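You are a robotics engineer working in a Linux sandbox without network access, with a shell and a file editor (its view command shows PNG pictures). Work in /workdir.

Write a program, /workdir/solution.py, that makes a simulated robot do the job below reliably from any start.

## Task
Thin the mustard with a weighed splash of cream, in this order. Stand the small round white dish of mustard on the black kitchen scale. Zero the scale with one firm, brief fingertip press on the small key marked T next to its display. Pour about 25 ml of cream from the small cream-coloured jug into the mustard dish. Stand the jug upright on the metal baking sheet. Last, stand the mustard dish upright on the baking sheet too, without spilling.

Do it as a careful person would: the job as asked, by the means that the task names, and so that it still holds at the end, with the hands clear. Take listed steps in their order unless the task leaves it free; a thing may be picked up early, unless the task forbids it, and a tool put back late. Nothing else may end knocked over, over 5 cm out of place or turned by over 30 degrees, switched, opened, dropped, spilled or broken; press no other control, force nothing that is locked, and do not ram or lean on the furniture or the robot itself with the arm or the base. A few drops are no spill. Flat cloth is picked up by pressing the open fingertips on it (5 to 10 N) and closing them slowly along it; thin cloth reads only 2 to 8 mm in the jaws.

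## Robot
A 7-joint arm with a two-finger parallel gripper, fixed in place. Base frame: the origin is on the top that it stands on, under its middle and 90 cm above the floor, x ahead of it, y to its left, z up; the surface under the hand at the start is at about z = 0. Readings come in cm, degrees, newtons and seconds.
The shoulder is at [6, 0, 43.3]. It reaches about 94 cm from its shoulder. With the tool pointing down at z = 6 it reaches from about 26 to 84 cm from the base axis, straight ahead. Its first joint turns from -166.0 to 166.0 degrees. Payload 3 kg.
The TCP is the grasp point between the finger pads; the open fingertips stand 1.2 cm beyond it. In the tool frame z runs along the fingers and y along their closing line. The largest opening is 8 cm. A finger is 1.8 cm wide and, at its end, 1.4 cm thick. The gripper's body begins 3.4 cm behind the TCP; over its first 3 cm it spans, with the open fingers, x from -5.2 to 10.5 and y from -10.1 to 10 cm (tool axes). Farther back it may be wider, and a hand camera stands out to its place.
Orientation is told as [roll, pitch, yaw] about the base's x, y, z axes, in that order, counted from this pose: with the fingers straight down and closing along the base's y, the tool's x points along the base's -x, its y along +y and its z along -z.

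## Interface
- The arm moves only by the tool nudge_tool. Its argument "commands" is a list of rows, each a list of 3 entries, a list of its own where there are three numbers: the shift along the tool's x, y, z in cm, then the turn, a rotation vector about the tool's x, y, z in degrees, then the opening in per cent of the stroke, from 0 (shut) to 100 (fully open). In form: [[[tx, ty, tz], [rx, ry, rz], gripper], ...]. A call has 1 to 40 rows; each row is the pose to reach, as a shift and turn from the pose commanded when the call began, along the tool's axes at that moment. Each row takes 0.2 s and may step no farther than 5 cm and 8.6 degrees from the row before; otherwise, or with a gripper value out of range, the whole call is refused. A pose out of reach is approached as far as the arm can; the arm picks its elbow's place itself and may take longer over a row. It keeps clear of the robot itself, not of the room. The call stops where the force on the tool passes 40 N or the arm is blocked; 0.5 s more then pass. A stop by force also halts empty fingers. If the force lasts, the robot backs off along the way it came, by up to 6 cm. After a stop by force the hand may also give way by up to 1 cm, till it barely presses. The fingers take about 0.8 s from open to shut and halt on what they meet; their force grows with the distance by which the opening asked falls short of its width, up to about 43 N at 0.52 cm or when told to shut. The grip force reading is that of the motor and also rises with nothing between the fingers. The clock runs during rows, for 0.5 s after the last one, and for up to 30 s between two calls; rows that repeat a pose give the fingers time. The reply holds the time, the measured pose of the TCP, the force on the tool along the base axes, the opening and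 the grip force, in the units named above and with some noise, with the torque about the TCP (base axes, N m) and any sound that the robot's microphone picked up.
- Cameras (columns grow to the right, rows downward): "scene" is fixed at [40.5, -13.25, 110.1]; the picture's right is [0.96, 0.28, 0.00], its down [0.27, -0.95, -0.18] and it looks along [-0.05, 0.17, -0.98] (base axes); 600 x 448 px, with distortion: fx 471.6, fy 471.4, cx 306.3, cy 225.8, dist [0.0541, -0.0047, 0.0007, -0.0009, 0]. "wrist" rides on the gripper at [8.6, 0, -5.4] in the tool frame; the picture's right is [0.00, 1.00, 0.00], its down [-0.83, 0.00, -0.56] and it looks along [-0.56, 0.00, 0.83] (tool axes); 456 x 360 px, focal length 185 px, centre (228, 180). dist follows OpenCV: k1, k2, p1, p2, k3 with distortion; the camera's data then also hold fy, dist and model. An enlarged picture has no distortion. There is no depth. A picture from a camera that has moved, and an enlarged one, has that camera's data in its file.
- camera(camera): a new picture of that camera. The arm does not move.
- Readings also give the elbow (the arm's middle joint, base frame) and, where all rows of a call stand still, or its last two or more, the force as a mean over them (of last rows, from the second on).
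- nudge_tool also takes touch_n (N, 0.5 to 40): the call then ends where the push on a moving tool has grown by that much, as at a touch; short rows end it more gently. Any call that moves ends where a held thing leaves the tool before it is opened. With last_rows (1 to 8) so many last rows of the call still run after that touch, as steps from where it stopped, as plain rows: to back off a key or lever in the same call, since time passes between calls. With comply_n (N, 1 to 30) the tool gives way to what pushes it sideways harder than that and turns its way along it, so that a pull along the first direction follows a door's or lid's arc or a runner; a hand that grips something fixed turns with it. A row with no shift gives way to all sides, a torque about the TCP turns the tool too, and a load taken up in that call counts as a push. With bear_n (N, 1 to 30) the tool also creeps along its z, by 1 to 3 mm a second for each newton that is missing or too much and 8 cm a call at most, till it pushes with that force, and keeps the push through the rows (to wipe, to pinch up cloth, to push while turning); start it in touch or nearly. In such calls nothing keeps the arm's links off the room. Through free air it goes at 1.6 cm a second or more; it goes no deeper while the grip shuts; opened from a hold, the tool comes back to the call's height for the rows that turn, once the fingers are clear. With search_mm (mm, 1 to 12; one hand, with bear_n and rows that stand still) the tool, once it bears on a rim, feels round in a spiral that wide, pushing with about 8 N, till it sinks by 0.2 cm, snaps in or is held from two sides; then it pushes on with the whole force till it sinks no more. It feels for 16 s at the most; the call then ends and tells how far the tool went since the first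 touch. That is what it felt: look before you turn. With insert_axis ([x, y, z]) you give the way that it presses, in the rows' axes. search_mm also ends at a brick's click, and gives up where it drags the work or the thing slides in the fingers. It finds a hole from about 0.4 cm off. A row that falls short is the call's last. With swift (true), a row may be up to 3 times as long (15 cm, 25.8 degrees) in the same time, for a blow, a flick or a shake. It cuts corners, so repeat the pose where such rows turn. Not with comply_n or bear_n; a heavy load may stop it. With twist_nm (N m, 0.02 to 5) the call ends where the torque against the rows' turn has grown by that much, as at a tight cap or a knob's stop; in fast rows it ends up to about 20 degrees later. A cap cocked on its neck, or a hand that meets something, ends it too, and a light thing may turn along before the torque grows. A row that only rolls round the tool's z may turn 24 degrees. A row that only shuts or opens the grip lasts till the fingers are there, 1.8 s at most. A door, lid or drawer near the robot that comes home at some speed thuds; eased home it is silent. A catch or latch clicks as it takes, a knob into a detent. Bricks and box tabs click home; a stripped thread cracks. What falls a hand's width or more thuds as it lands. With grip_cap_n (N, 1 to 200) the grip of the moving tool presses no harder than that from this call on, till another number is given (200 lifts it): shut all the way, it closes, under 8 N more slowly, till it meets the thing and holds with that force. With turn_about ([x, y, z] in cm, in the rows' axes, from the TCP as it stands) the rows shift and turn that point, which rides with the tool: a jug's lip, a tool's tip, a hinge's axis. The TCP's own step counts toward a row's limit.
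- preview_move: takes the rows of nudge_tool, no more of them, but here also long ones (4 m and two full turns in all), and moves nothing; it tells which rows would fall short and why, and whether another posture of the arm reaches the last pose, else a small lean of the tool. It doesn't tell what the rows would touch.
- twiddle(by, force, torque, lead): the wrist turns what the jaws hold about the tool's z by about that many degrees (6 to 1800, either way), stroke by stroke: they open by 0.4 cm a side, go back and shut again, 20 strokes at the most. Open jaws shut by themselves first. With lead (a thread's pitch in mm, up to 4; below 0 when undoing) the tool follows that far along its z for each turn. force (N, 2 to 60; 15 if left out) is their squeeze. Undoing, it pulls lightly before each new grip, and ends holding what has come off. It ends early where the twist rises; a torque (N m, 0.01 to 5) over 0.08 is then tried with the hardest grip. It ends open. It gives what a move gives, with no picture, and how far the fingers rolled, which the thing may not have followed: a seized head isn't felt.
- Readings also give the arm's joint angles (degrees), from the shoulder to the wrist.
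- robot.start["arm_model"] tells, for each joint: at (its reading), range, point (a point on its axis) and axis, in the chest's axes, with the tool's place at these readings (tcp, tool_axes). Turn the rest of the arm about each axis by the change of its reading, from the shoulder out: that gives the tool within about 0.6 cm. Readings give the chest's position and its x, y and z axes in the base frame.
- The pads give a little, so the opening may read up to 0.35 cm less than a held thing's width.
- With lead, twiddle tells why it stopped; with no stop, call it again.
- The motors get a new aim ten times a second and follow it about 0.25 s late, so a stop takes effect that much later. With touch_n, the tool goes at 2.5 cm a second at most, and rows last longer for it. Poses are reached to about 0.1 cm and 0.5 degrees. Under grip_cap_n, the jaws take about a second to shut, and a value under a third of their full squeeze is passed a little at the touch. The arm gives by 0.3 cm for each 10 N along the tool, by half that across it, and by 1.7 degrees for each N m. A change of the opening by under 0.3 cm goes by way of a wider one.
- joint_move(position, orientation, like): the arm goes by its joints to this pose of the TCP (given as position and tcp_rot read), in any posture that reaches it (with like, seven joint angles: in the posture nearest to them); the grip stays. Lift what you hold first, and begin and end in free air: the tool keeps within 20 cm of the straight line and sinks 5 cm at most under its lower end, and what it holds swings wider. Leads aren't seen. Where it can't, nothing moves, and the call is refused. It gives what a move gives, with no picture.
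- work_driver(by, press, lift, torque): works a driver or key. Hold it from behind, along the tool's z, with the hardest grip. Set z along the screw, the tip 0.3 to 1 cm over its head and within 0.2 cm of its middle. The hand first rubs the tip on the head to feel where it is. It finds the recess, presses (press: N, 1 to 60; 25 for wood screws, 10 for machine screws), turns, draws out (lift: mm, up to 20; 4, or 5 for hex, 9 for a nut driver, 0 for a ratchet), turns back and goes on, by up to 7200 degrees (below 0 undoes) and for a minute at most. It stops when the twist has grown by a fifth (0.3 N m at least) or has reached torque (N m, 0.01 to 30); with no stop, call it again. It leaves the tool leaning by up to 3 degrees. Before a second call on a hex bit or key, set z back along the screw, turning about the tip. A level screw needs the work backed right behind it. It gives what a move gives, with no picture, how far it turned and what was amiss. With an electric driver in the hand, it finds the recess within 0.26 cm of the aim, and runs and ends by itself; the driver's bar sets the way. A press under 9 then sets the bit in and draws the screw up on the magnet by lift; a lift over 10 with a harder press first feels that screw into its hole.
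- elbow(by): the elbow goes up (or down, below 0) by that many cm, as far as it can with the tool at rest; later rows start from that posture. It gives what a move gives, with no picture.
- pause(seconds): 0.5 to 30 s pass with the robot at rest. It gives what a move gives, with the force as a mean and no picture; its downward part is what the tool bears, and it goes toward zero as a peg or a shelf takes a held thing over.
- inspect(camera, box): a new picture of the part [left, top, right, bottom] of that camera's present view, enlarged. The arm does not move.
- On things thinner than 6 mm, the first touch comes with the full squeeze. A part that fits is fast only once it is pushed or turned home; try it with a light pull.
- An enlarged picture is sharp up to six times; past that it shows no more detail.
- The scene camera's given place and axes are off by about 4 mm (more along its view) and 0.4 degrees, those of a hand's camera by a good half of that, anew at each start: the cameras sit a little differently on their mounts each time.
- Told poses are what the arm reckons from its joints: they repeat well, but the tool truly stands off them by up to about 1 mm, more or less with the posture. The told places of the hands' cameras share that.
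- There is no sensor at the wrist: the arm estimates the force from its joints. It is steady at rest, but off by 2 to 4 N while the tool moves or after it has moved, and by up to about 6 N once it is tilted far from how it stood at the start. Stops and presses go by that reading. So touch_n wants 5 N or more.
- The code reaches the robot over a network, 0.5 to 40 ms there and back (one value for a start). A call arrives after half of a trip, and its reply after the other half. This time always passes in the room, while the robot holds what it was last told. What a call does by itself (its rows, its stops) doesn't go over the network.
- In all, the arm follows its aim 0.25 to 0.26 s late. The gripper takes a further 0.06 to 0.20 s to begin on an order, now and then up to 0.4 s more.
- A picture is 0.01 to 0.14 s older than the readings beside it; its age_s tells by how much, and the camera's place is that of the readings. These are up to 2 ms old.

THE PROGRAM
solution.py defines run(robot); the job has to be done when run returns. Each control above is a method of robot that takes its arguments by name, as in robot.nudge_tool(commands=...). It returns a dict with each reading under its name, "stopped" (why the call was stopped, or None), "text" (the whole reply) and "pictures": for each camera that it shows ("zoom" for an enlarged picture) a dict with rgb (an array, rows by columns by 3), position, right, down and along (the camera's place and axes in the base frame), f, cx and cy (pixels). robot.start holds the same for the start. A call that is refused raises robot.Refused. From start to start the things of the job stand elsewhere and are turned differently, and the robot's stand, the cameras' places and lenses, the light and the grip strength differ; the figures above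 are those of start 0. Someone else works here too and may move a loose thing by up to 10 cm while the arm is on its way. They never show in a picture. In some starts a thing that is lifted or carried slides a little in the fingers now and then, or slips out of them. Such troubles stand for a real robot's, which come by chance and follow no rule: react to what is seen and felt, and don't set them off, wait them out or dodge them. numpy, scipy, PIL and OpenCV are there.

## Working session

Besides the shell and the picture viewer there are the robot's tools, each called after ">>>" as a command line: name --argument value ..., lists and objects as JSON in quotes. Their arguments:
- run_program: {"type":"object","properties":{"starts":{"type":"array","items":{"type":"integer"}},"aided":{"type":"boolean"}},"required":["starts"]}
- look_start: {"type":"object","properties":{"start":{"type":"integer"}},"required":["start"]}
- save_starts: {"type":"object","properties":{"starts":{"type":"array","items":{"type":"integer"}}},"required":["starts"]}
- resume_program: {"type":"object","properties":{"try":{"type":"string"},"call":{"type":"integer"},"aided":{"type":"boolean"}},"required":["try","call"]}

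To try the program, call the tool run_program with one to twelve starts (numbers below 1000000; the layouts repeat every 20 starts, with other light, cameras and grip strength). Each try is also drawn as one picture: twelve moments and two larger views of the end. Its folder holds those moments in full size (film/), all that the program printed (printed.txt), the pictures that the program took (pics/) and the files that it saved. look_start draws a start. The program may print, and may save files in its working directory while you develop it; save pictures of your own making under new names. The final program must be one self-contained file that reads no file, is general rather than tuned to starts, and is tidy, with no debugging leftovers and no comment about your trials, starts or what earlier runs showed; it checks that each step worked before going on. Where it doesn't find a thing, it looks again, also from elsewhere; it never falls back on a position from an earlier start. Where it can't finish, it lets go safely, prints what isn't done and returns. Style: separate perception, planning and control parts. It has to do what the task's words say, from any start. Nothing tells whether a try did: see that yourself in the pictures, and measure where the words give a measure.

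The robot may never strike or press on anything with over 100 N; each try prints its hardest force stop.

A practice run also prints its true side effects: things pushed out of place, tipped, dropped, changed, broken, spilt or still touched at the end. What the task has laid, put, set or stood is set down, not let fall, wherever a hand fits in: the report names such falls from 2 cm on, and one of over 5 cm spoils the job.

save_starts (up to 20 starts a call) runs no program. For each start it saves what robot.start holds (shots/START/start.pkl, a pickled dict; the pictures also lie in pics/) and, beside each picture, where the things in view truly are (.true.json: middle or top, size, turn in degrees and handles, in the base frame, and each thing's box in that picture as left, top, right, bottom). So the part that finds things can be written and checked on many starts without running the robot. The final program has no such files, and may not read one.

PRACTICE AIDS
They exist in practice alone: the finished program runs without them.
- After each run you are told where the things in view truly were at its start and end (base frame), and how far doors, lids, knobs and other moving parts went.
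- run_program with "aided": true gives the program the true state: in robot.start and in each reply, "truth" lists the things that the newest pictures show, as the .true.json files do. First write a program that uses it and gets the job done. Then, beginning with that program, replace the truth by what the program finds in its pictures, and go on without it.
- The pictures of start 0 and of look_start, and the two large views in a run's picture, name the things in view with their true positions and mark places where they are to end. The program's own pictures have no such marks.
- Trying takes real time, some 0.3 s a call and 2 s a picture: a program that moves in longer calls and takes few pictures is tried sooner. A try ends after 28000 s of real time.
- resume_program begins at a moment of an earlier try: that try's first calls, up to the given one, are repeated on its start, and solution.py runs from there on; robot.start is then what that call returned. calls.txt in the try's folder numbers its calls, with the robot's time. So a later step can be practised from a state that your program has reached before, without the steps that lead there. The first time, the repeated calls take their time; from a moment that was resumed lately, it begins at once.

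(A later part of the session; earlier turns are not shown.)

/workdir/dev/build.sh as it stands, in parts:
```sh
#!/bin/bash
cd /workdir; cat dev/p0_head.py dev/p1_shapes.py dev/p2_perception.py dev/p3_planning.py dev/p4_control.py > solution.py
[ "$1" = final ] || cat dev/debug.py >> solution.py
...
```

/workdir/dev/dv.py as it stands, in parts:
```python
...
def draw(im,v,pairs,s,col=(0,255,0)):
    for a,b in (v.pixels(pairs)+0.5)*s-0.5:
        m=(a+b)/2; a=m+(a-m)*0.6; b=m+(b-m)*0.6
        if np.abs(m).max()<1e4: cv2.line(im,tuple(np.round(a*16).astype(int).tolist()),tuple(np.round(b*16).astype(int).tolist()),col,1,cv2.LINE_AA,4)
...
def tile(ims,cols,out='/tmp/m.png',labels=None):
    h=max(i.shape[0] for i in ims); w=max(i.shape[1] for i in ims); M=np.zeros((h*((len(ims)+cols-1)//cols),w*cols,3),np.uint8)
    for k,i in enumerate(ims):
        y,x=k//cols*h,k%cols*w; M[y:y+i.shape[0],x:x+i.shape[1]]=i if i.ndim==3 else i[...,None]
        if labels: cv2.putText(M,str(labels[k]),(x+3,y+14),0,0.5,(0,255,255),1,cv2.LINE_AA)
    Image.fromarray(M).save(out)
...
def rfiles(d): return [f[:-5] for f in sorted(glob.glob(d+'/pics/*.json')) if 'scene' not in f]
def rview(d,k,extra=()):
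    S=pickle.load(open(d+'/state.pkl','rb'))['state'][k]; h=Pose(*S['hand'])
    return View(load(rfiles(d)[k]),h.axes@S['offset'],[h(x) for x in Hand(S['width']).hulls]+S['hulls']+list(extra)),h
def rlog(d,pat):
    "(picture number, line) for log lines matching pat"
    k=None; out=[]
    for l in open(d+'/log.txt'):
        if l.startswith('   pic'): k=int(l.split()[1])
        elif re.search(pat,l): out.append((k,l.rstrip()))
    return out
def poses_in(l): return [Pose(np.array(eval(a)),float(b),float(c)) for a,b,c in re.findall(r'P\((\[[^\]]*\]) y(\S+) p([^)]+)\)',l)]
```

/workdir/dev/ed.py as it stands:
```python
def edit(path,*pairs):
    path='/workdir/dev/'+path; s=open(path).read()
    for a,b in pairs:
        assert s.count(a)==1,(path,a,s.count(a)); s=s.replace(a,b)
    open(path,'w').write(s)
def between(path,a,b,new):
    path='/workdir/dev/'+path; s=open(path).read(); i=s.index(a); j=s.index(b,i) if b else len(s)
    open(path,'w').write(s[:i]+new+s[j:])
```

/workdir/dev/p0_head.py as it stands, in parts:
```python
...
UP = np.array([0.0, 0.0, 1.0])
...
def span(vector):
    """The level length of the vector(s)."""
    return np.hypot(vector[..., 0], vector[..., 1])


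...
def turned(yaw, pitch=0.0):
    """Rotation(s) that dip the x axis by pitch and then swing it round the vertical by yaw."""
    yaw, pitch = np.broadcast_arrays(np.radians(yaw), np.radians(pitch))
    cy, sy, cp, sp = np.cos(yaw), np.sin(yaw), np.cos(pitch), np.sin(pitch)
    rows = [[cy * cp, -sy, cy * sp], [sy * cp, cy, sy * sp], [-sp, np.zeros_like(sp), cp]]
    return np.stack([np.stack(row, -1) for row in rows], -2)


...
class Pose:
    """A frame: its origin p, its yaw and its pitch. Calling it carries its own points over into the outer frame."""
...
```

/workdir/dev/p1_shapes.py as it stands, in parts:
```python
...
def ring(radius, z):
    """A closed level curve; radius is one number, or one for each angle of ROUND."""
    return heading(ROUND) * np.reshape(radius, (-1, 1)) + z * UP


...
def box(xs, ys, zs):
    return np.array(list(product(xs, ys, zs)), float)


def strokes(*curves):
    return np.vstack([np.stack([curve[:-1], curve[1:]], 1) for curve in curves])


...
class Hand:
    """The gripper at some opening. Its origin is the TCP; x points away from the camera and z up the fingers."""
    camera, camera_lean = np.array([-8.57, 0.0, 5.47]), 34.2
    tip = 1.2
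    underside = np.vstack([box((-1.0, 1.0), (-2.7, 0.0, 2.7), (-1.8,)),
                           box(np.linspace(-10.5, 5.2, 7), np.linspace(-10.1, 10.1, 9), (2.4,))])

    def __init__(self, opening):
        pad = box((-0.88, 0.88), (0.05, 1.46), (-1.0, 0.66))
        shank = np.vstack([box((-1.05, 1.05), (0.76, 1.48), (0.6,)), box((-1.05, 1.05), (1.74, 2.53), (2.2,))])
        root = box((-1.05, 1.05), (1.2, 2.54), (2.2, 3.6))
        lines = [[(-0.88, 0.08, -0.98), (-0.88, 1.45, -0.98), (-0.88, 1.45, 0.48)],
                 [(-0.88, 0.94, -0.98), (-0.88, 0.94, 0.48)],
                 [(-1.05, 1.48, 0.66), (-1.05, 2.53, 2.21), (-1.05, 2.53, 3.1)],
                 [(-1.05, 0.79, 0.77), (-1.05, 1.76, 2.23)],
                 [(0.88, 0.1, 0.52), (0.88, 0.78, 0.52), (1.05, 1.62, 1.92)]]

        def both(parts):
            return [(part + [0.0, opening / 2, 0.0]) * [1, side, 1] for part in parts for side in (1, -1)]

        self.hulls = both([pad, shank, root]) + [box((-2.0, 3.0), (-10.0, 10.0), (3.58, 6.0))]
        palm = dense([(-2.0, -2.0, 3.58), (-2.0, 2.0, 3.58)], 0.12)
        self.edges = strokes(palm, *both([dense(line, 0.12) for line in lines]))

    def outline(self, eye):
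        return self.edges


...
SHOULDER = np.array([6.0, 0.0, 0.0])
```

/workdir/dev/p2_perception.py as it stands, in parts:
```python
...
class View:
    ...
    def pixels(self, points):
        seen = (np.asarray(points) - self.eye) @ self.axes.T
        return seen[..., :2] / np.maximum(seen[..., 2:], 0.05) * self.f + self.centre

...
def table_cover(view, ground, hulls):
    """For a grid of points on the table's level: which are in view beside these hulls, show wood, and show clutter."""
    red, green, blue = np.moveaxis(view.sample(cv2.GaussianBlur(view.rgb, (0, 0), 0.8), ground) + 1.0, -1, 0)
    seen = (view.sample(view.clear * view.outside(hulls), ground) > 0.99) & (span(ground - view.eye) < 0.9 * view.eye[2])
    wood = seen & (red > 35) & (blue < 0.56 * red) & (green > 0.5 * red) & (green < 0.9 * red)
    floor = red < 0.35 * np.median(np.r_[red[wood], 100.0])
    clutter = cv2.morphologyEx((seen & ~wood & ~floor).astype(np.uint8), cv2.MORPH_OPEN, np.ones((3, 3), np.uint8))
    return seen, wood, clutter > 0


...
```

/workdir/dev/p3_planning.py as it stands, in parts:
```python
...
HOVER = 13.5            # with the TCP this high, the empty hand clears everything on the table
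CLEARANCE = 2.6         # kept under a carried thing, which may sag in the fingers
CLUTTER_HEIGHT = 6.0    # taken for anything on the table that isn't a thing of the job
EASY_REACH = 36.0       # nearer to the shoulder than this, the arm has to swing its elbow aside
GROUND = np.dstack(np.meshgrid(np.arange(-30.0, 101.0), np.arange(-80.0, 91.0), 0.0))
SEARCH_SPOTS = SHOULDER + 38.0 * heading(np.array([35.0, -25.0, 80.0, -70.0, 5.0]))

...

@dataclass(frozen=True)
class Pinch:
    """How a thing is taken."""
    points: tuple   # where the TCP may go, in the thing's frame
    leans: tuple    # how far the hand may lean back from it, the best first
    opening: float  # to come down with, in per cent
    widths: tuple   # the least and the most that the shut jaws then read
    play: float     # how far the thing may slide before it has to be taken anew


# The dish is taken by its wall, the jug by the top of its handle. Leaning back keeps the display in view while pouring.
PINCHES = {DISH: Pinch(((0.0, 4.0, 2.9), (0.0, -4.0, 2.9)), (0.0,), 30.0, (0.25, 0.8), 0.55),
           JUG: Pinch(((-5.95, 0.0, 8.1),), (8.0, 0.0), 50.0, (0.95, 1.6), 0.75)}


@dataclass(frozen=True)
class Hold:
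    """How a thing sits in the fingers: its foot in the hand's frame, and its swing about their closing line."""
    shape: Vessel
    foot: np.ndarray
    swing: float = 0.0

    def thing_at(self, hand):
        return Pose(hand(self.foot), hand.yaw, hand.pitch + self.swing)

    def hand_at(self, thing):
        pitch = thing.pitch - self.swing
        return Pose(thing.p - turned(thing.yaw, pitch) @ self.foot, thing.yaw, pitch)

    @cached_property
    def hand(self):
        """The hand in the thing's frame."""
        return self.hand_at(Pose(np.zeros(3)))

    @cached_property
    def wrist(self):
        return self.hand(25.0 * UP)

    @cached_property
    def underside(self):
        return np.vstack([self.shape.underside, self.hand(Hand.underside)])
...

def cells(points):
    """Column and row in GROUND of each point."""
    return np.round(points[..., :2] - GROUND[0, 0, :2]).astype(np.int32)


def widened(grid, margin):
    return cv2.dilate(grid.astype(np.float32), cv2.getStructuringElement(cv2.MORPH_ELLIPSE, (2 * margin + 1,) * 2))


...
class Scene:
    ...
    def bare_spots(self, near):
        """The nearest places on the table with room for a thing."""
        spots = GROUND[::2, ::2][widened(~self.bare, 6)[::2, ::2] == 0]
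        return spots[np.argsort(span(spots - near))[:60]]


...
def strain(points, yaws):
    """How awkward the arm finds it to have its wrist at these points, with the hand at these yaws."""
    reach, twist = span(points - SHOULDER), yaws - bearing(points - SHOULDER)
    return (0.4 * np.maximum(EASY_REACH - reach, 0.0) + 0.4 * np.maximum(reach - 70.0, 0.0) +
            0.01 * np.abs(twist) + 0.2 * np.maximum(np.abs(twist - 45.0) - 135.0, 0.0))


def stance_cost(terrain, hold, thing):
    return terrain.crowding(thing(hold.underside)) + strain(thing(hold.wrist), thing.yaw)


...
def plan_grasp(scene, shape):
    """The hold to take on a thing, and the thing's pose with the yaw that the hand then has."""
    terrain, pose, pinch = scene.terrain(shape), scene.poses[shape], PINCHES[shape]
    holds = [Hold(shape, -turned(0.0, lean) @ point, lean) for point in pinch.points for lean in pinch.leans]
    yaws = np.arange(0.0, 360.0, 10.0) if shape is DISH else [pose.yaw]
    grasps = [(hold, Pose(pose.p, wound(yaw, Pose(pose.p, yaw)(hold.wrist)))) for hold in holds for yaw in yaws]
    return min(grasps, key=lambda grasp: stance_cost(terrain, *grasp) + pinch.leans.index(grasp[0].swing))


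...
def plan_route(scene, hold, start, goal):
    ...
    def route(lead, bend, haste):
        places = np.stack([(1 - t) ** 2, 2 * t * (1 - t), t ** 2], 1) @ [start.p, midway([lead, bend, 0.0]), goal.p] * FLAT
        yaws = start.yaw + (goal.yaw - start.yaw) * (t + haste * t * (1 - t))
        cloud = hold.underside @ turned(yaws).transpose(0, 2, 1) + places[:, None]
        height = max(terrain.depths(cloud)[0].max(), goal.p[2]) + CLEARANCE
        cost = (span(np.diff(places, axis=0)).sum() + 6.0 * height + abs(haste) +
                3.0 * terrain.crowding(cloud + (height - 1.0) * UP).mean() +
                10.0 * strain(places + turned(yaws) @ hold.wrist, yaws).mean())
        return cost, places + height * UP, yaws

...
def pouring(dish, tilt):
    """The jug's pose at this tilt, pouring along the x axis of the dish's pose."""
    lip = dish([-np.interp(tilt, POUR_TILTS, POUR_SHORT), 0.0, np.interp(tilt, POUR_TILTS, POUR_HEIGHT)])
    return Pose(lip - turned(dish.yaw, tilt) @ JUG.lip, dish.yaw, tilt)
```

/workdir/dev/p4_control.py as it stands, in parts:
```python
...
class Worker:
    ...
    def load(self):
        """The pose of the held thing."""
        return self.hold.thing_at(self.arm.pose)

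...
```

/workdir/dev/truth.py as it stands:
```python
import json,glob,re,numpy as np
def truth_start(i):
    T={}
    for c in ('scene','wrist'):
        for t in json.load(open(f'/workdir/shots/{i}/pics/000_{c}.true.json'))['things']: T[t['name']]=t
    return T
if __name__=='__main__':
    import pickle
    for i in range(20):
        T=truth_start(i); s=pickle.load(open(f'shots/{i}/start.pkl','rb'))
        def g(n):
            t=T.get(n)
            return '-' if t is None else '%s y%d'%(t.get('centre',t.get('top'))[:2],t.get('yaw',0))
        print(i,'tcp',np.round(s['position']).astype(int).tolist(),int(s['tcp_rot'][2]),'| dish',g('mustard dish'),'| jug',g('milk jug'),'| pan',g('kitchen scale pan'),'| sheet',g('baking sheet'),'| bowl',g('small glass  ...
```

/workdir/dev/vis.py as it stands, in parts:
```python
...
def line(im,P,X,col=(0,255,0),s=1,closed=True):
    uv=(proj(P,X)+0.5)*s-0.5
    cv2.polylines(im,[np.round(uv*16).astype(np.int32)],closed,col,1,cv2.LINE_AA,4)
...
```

View /tmp/m.png

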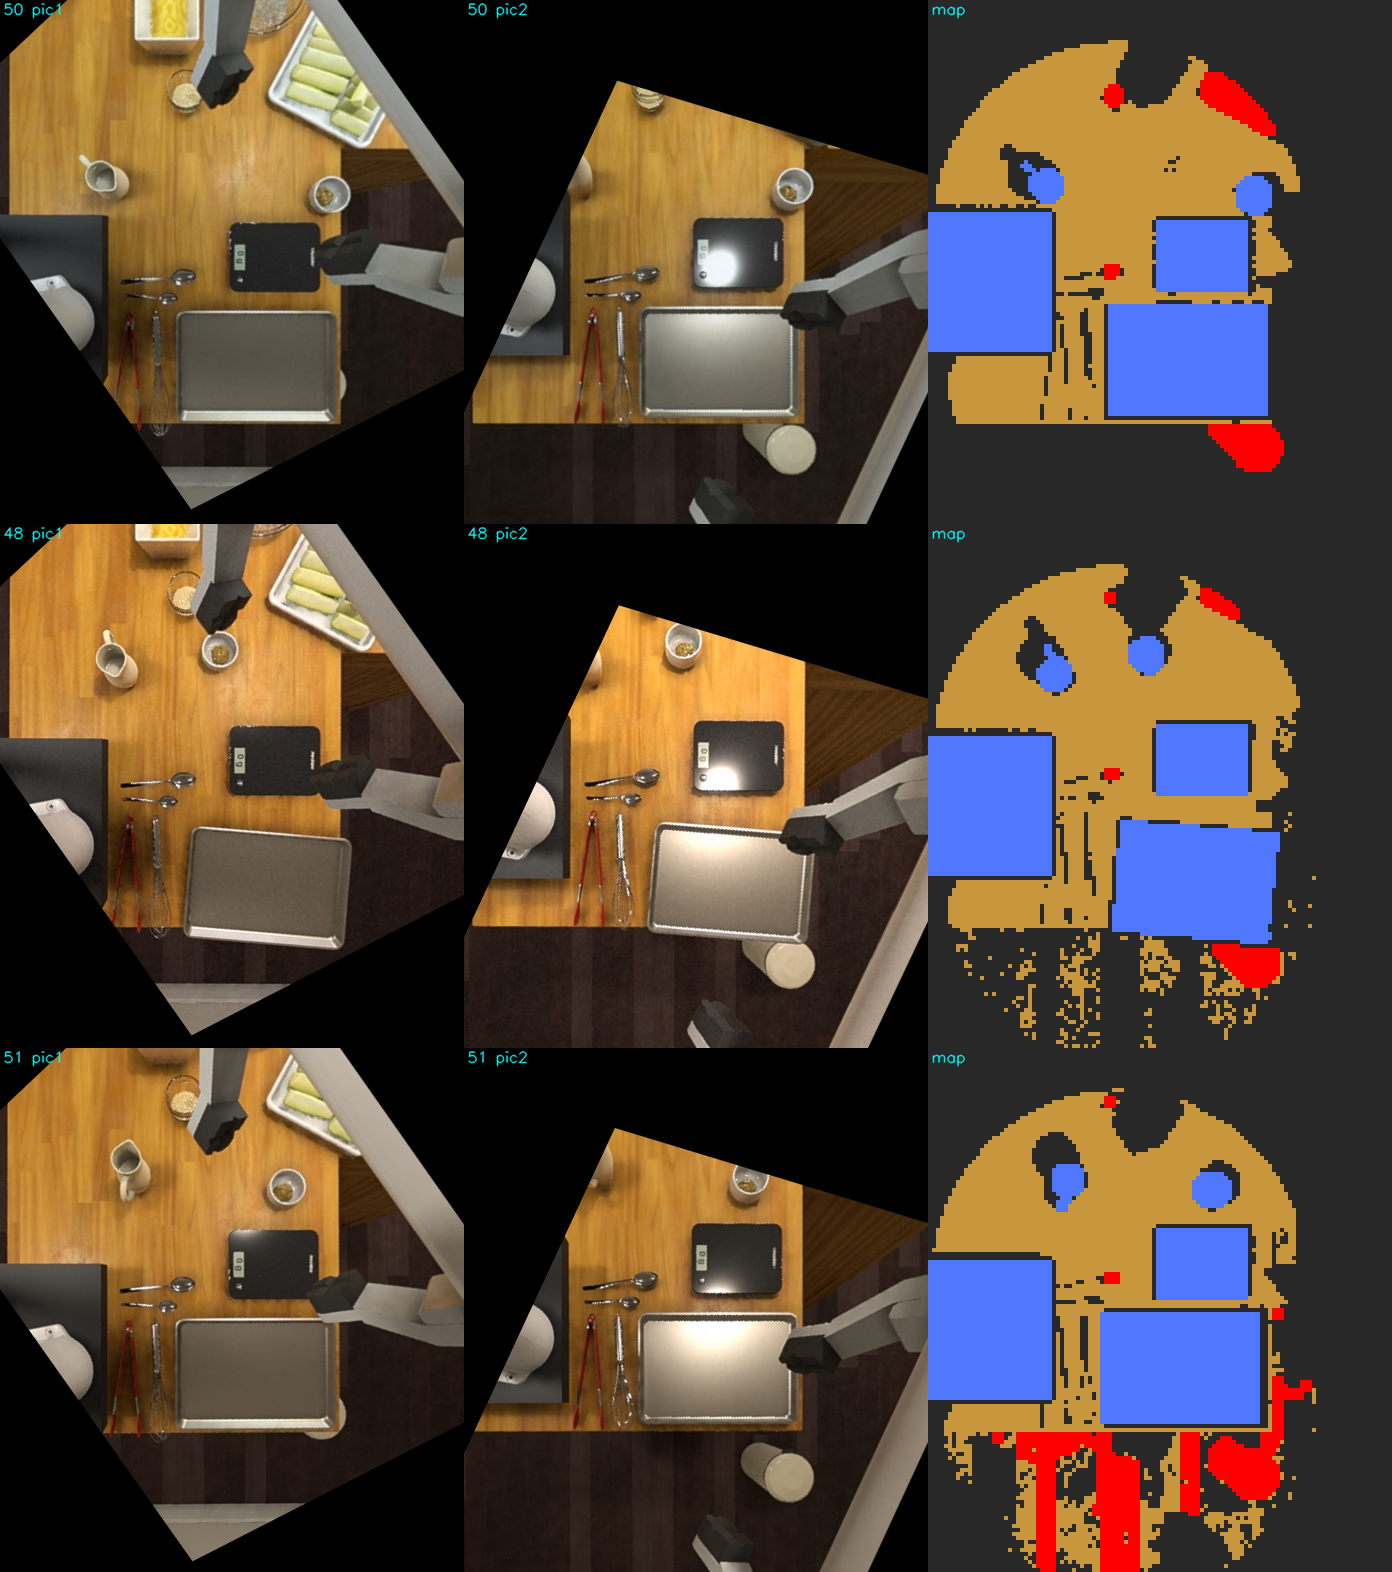

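```bash
cd /workdir; cat > /tmp/e1.py <<'E'
exec(open('/workdir/dev/ed.py').read())
edit('p2_perception.py',
('''    wood = seen & (red > 35) & (blue < 0.56 * red) & (green > 0.5 * red) & (green < 0.9 * red)
    floor = red < 0.35 * np.median(np.r_[red[wood], 100.0])
    clutter = cv2.morphologyEx((seen & ~wood & ~floor).astype(np.uint8), cv2.MORPH_OPEN, np.ones((3, 3), np.uint8))
    return seen, wood, clutter > 0
''','''    brown = seen & (blue < 0.56 * red) & (green > 0.5 * red) & (green < 0.9 * red)
    lit = seen & (red > 0.45 * np.percentile(np.r_[red[brown & (red > 35)], 100.0], 85))
    clutter = cv2.morphologyEx((lit & ~brown).astype(np.uint8), cv2.MORPH_OPEN, np.ones((3, 3), np.uint8))
    return seen, lit & brown, clutter > 0
'''))
between('p3_planning.py','@dataclass(frozen=True)\nclass Pinch','def cells(points)','''@dataclass(frozen=True)
class Pinch:
    """How a thing is taken and held."""
    points: tuple     # where the TCP may go, in the thing's frame
    lean: float       # how far the hand leans back from it
    opening: float    # to come down with, in per cent
    widths: tuple     # the least and the most that the shut jaws then read
    play: float       # how far the thing may sink in the fingers before it has to be taken anew
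    clearance: float  # kept under it while it is carried, as it may sag


# The dish is taken by its wall, the jug by the top of its handle. Leaning back keeps the display in view while pouring.
PINCHES = {DISH: Pinch(((0.0, 4.0, 2.9), (0.0, -4.0, 2.9)), 0.0, 30.0, (0.25, 0.8), 0.5, 2.6),
           JUG: Pinch(((-5.95, 0.0, 8.1),), 4.0, 50.0, (0.95, 1.6), 0.65, 3.0)}


@dataclass(frozen=True)
class Hold:
    """How a thing sits in the fingers: its foot in the hand's frame, and its swing about their closing line."""
    shape: Vessel
    foot: np.ndarray
    swing: float = 0.0

    def thing_at(self, hand):
        return Pose(hand(self.foot), hand.yaw, hand.pitch + self.swing)

    def hand_at(self, thing):
        pitch = thing.pitch - self.swing
        return Pose(thing.p - turned(thing.yaw, pitch) @ self.foot, thing.yaw, pitch)

    @cached_property
    def hand(self):
        """The hand in the thing's frame."""
        return self.hand_at(Pose(np.zeros(3)))

    @property
    def droop(self):
        """The tilt that a thing is left with in the air: levelled after a large swing, it would only swing on."""
        return max(self.swing - MOST_LEAN, 0.0)

    def hanging(self, place):
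        """The thing's pose with that tilt, over a place and nowhere lower than it."""
        return Pose(place(np.sin(np.radians(self.droop)) * np.array([-4.0, 0.0, 2.9])), place.yaw, self.droop)

    @cached_property
    def wrist(self):
        return self.hand_at(self.hanging(Pose(np.zeros(3))))(25.0 * UP)

    @cached_property
    def underside(self):
        return np.vstack([self.shape.underside, self.hand(Hand.underside)])

    @property
    def looseness(self):
        """About 0 for a fresh hold, and over 1 once the thing has sunk or swung so far that it should be taken anew."""
        pinch = PINCHES[self.shape]
        return max((self.hand.p[2] - pinch.points[0][2]) / pinch.play, self.droop / MOST_DROOP)


''')
edit('p3_planning.py',
('''CLEARANCE = 2.6         # kept under a carried thing, which may sag in the fingers
''','''MOST_LEAN = 8.0         # how far the hand leans back to keep a carried thing level
MOST_DROOP = 38.0       # a jug that hangs more askew than this is close to running over
'''),
('''EASY_REACH = 36.0       # nearer to the shoulder than this, the arm has to swing its elbow aside
''','''EASY_REACH = 36.0       # nearer to the shoulder than this, the arm has to swing its elbow aside
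FULL_REACH = 70.0       # farther from it than this, the arm is nearly stretched out
'''),
('0.4 * np.maximum(reach - 70.0, 0.0)','0.4 * np.maximum(reach - FULL_REACH, 0.0)'),
('''        """The nearest places on the table with room for a thing."""
        spots = GROUND[::2, ::2][widened(~self.bare, 6)[::2, ::2] == 0]
''','''        """The nearest places on the table that are easy to reach and have room for a thing."""
        reach = span(GROUND - SHOULDER)
        good = (widened(~self.bare, 6) == 0) & (reach > EASY_REACH - 6.0) & (reach < FULL_REACH)
        spots = GROUND[::2, ::2][good[::2, ::2]]
'''),
('''    holds = [Hold(shape, -turned(0.0, lean) @ point, lean) for point in pinch.points for lean in pinch.leans]
''','''    holds = [Hold(shape, -turned(0.0, pinch.lean) @ point, pinch.lean) for point in pinch.points]
'''),
('stance_cost(terrain, *grasp) + pinch.leans.index(grasp[0].swing))','stance_cost(terrain, *grasp))'),
('goal.p[2]) + CLEARANCE','goal.p[2]) + PINCHES[hold.shape].clearance'),
)
edit('p1_shapes.py',('''    tip = 1.2
''','''    tip, pad = 1.2, np.array([0.2, 0.0, 0.4])  # how far the fingers reach, and the point about which a held thing swings
'''))
E
python3 /tmp/e1.py; grep -n "pad" dev/p1_shapes.py; dev/lg 011_start58 '>> dish_to_sheet' 70
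```

```text
158:    tip, pad = 1.2, np.array([0.2, 0.0, 0.4])  # how far the fingers reach, and the point about which a held thing swings
163:        pad = box((-0.88, 0.88), (0.05, 1.46), (-1.0, 0.66))
175:        self.hulls = both([pad, shank, root]) + [box((-2.0, 3.0), (-10.0, 10.0), (3.58, 6.0))]
>> dish_to_sheet
>> pick mustard dish
>> observe mustard dish
 233.6 P([55.4, 21.0, 29.5] y23 p24) w7.95 q [9, 22, 15, 108, -5, 75, 4] F [-1, 4, 2]  
      plan_grasp Scene mustard dish -> [H([0.0, -4.0, -2.9] sw0.0 L0.00) P([56.7, 21.6, 1.8] y30 p0)]
 237.9 P([54.6, 25.0, 13.6] y30 p0) w2.41 q [14, 31, 12, 126, -15, 24, 7] F [0, 2, 1]  
>> confirm mustard dish P([56.7, 21.6, 1.8] y30 p0)
      close_match view mustard dish P([56.7, 21.6, 1.8] y30 p0) -> M(P([56.7, 21.6, 1.8] y30 p0) s0.88 sh1.00)
 239.1 P([54.7, 25.2, 13.6] y30 p-0) w2.41 q [14, 32, 11, 126, -15, 24, 8] F [-2, 2, 2]  
 243.7 P([54.7, 25.2, 4.7] y30 p-0) w2.41 q [18, 45, 7, 120, -18, 16, 10] F [-1, 1, 3]  
 244.8 P([54.7, 25.1, 4.7] y30 p0) w0.49 q [18, 45, 7, 120, -18, 16, 10] F [1, 3, 2]  
>> stand_on baking sheet
      plan_place Scene H([0.0, -4.0, -2.9] sw0.0 L0.00) P([56.7, 21.7, 1.8] y30 p0) array(3, 3) -> P([41.0, -4.6, 0.4] y0 p0)
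>> carry P([41.0, -4.6, 0.4] y0 p0) inf
 246.4 P([54.7, 25.1, 7.3] y30 p-0) w0.00 q [17, 41, 8, 122, -18, 18, 10] F [0, 2, 3]  
!! TROUBLE carry the mustard dish slipped out of the fingers
>> free_hand
 247.3 P([54.8, 25.1, 7.7] y30 p-0) w0.00 q [17, 40, 8, 122, -17, 18, 10] F [0, 1, 3] stopped in row 2: the held thing left the tool; the commanded pose is  
>> survey
 248.9 P([54.7, 25.1, 13.4] y30 p-0) w0.00 q [15, 32, 11, 126, -15, 24, 8] F [-1, 0, 2]  
 252.2 P([36.4, 21.1, 43.2] y35 p28) w8.00 q [13, -14, 20, 130, 3, 90, -4] F [0, 2, 0]  
 263.5 P([39.5, -15.6, 43.1] y-25 p28) w8.00 q [-16, -13, -9, 130, -1, 90, 1] F [0, 3, 2]  
>> dish_to_sheet
>> pick mustard dish
>> observe mustard dish
 274.6 P([55.3, 21.5, 29.4] y23 p24) w8.00 q [11, 22, 14, 108, -5, 75, 4] F [-1, 2, 1]  
      plan_grasp Scene mustard dish -> [H([0.0, -4.0, -2.9] sw0.0 L0.00) P([56.3, 22.0, 1.8] y30 p0)]
 280.2 P([54.3, 25.4, 13.5] y30 p-0) w2.38 q [15, 31, 11, 126, -15, 24, 8] F [-1, 2, 2]  
>> confirm mustard dish P([56.3, 22.0, 1.8] y30 p0)
      close_match view mustard dish P([56.3, 22.0, 1.8] y30 p0) -> M(P([56.4, 22.1, 1.8] y30 p0) s0.89 sh1.00)
 281.4 P([54.3, 25.5, 13.5] y30 p0) w2.38 q [15, 31, 11, 126, -14, 24, 8] F [-1, 1, 1]  
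 285.9 P([54.4, 25.6, 4.8] y30 p-0) w2.38 q [19, 44, 6, 120, -17, 16, 11] F [-2, 1, 3]  
 287.0 P([54.4, 25.6, 4.8] y30 p-0) w0.43 q [19, 44, 6, 120, -17, 16, 10] F [-1, 2, 2]  
>> stand_on baking sheet
      plan_place Scene H([0.0, -4.0, -2.9] sw0.0 L0.00) P([56.4, 22.1, 1.8] y30 p0) array(3, 3) -> P([41.0, -4.6, 0.4] y-0 p0)
>> carry P([41.0, -4.6, 0.4] y-0 p0) inf
 288.7 P([54.4, 25.6, 7.2] y30 p0) w0.43 q [18, 41, 8, 122, -16, 18, 10] F [-3, 0, -1]  
 291.5 P([45.5, 19.8, 7.3] y20 p0) w0.43 q [20, 32, 3, 142, -16, 5, 18] F [-1, 2, 1]  
   HOLD H([-0.11, -3.89, -3.61] sw0.4 L1.32)
 294.5 P([40.7, 9.8, 8.0] y9 p-0) w0.38 q [14, 28, -2, 157, -15, -5, 18] F [-3, 1, 3]  
   HOLD H([0.11, -4.04, -4.98] sw1.3 L3.79)
 297.3 P([40.9, -0.6, 9.4] y0 p-2) w0.38 q [-1, 24, -4, 160, -18, -6, 13] F [-2, 1, 1]  
   HOLD H([0.21, -4.09, -5.04] sw-2.6 L3.90)
      still_there view baking sheet P([49.0, -4.6, 0.0] y-0 p0) -> True
>> set_down P([41.0, -4.6, 0.4] y-0 p0)
 300.4 P([41.0, -0.4, 6.6] y-0 p3) w0.38 q [-3, 30, -2, 156, -18, -2, 14] F [-2, 2, 0]  
 303.8 P([41.1, -0.5, 4.7] y0 p3) w0.41 q [-1, 34, -3, 154, -18, -6, 13] F [-2, 1, 1]  
   HOLD H([-0.1, -3.92, -4.16] sw-0.0 L2.31)
 305.5 P([41.1, -0.6, 5.7] y0 p0) w0.41 q [-1, 32, -4, 156, -18, -8, 13] F [-1, 0, 1]  
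 307.3 P([41.1, -0.6, 5.5] y0 p-0) w0.00 q [1, 33, -5, 156, -17, -9, 13] F [0, 1, 2] stopped in row 4: the held thing left the tool; the commanded pose is  
!! TROUBLE set_down the mustard dish slipped out of the fingers
>> free_hand
 309.0 P([41.1, -0.7, 13.5] y0 p-0) w0.00 q [-10, 14, 4, 162, -17, 4, 11] F [-2, 2, 1]  
>> survey
 312.6 P([36.5, 21.2, 43.2] y35 p28) w7.95 q [1, -15, 32, 130, 5, 91, -6] F [0, 1, 1]  
 323.5 P([39.6, -15.6, 43.1] y-25 p28) w7.95 q [-30, -13, 4, 130, 1, 90, -1] F [-2, 3, 0]  
cpu 96
```

```bash
cd /workdir; sed -i 's/tip, pad = 1.2, np.array(\[0.2, 0.0, 0.4\])  # how far the fingers reach, and the point about which a held thing swings/tip, pivot = 1.2, np.array([0.2, 0.0, 0.4])  # how far the fingers reach, and the point about which a held thing swings/' dev/p1_shapes.py; cat > /tmp/t13.py <<'E'
exec(open('/workdir/dev/dv.py').read())
ims=[];lab=[]
for d in ('runs/011_start59','runs/011_start48'):
    L=rlog(d,'close_match view mustard')
    for k,l in (L[0],L[-1]):
        v,h=rview(d,k); pose=poses_in(l)[-1]
        P=v.pixels(pose(ring(4.6,3.1))); lo=P.min(0)-5; hi=P.max(0)+5; s=480/max(hi-lo)
        im=cv2.resize(np.clip(v.rgb,0,255).astype(np.uint8),None,fx=s,fy=s,interpolation=cv2.INTER_CUBIC)
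        for z,col in ((0.5,(255,0,0)),(1.0,(0,255,0)),(1.5,(0,0,255)),(2.0,(255,0,255))):
            draw(im,v,pose(strokes(ring(3.85 if z>0.7 else 3.6,z)))[::3],s,col)
        lo=np.maximum(lo*s,0).astype(int); hi=(hi*s).astype(int); ims.append(im[lo[1]:hi[1],lo[0]:hi[0]]); lab.append(d[-2:]+' %d'%k)
    L=rlog(d,'held_pose view mustard'); k,l=L[-3]; v,h=rview(d,k); pose=poses_in(l)[-1]
    P=v.pixels(pose(ring(4.6,3.1))); lo=P.min(0)-5; hi=P.max(0)+25; s=480/max(hi-lo)
    im=cv2.resize(np.clip(v.rgb,0,255).astype(np.uint8),None,fx=s,fy=s,interpolation=cv2.INTER_CUBIC)
    for z,col in ((0.5,(255,0,0)),(1.0,(0,255,0)),(1.5,(0,0,255)),(2.0,(255,0,255))):
        draw(im,v,pose(strokes(ring(3.85 if z>0.7 else 3.6,z)))[::3],s,col)
    lo=np.maximum(lo*s,0).astype(int); hi=(hi*s).astype(int); ims.append(im[lo[1]:hi[1],lo[0]:hi[0]]); lab.append(d[-2:]+' %d'%k)
tile(ims,3,labels=lab)
E
python3 /tmp/t13.py
```

```text
(no output)
```

View /tmp/m.png

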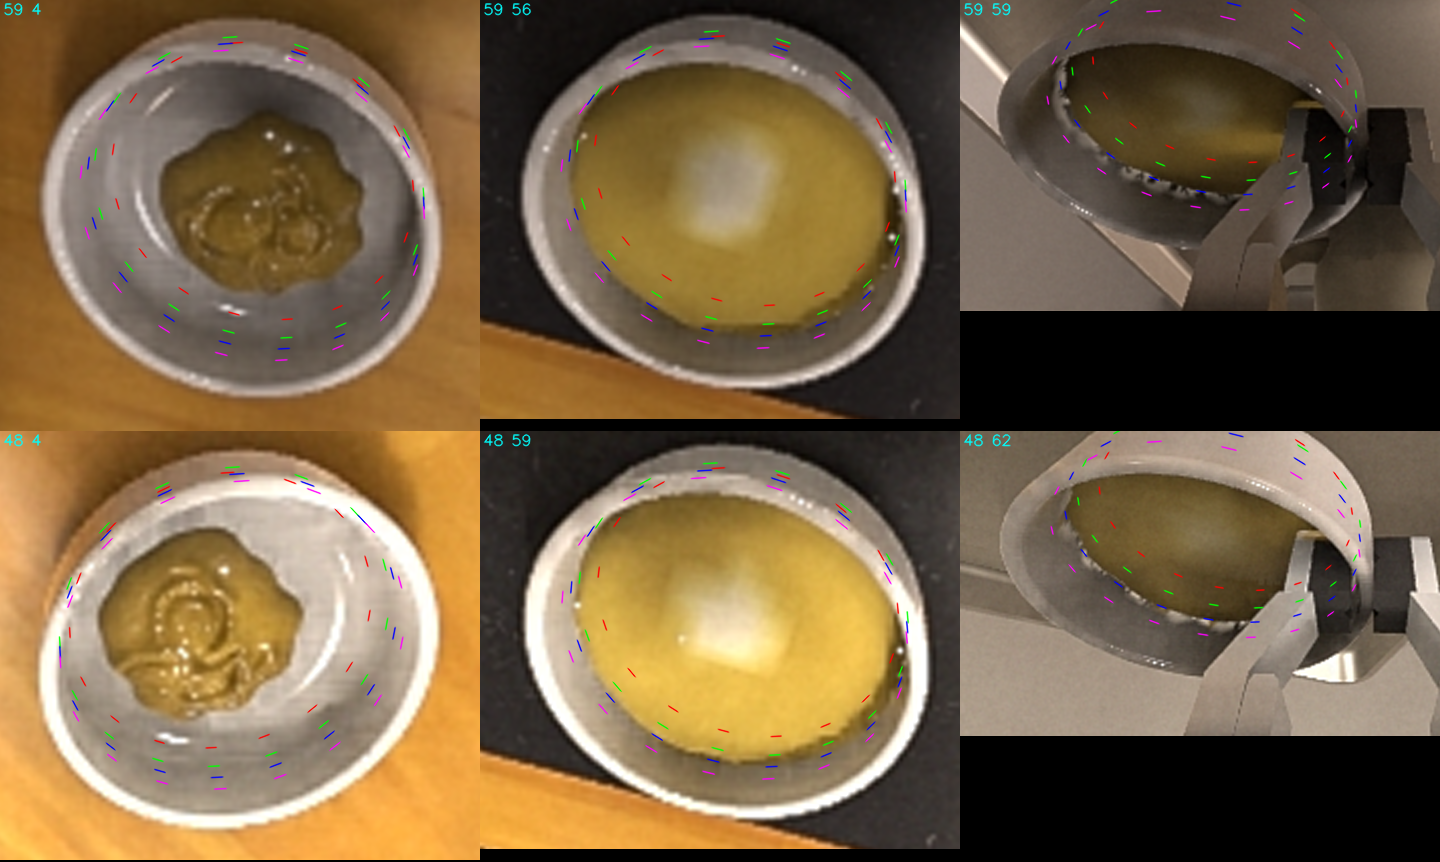

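```bash
cd /workdir; cat > /tmp/t14.py <<'E'
exec(open('/workdir/dev/dv.py').read())
ims=[];lab=[]
for d in ('runs/011_start59','runs/011_start48'):
    L=rlog(d,'held_pose view mustard'); n=len(rfiles(d))
    for k in (L[0][0],L[-3][0],L[-1][0],n-1):
        v,h=rview(d,k); w=pickle.load(open(d+'/state.pkl','rb'))['state'][k]['width']
        P=v.pixels(h(box((-1,1),(-w/2-2,w/2+2),(-1.8,0.8)))); lo=P.min(0)-5; hi=P.max(0)+5; s=700/max(hi-lo)
        im=cv2.resize(np.clip(v.rgb,0,255).astype(np.uint8),None,fx=s,fy=s,interpolation=cv2.INTER_CUBIC)
        lo=np.maximum(lo*s,0).astype(int); hi=(hi*s).astype(int); ims.append(im[lo[1]:hi[1],lo[0]:hi[0]]); lab.append(d[-2:]+' %d'%k)
tile(ims,2,labels=lab)
E
python3 /tmp/t14.py
```

```text
(no output)
```

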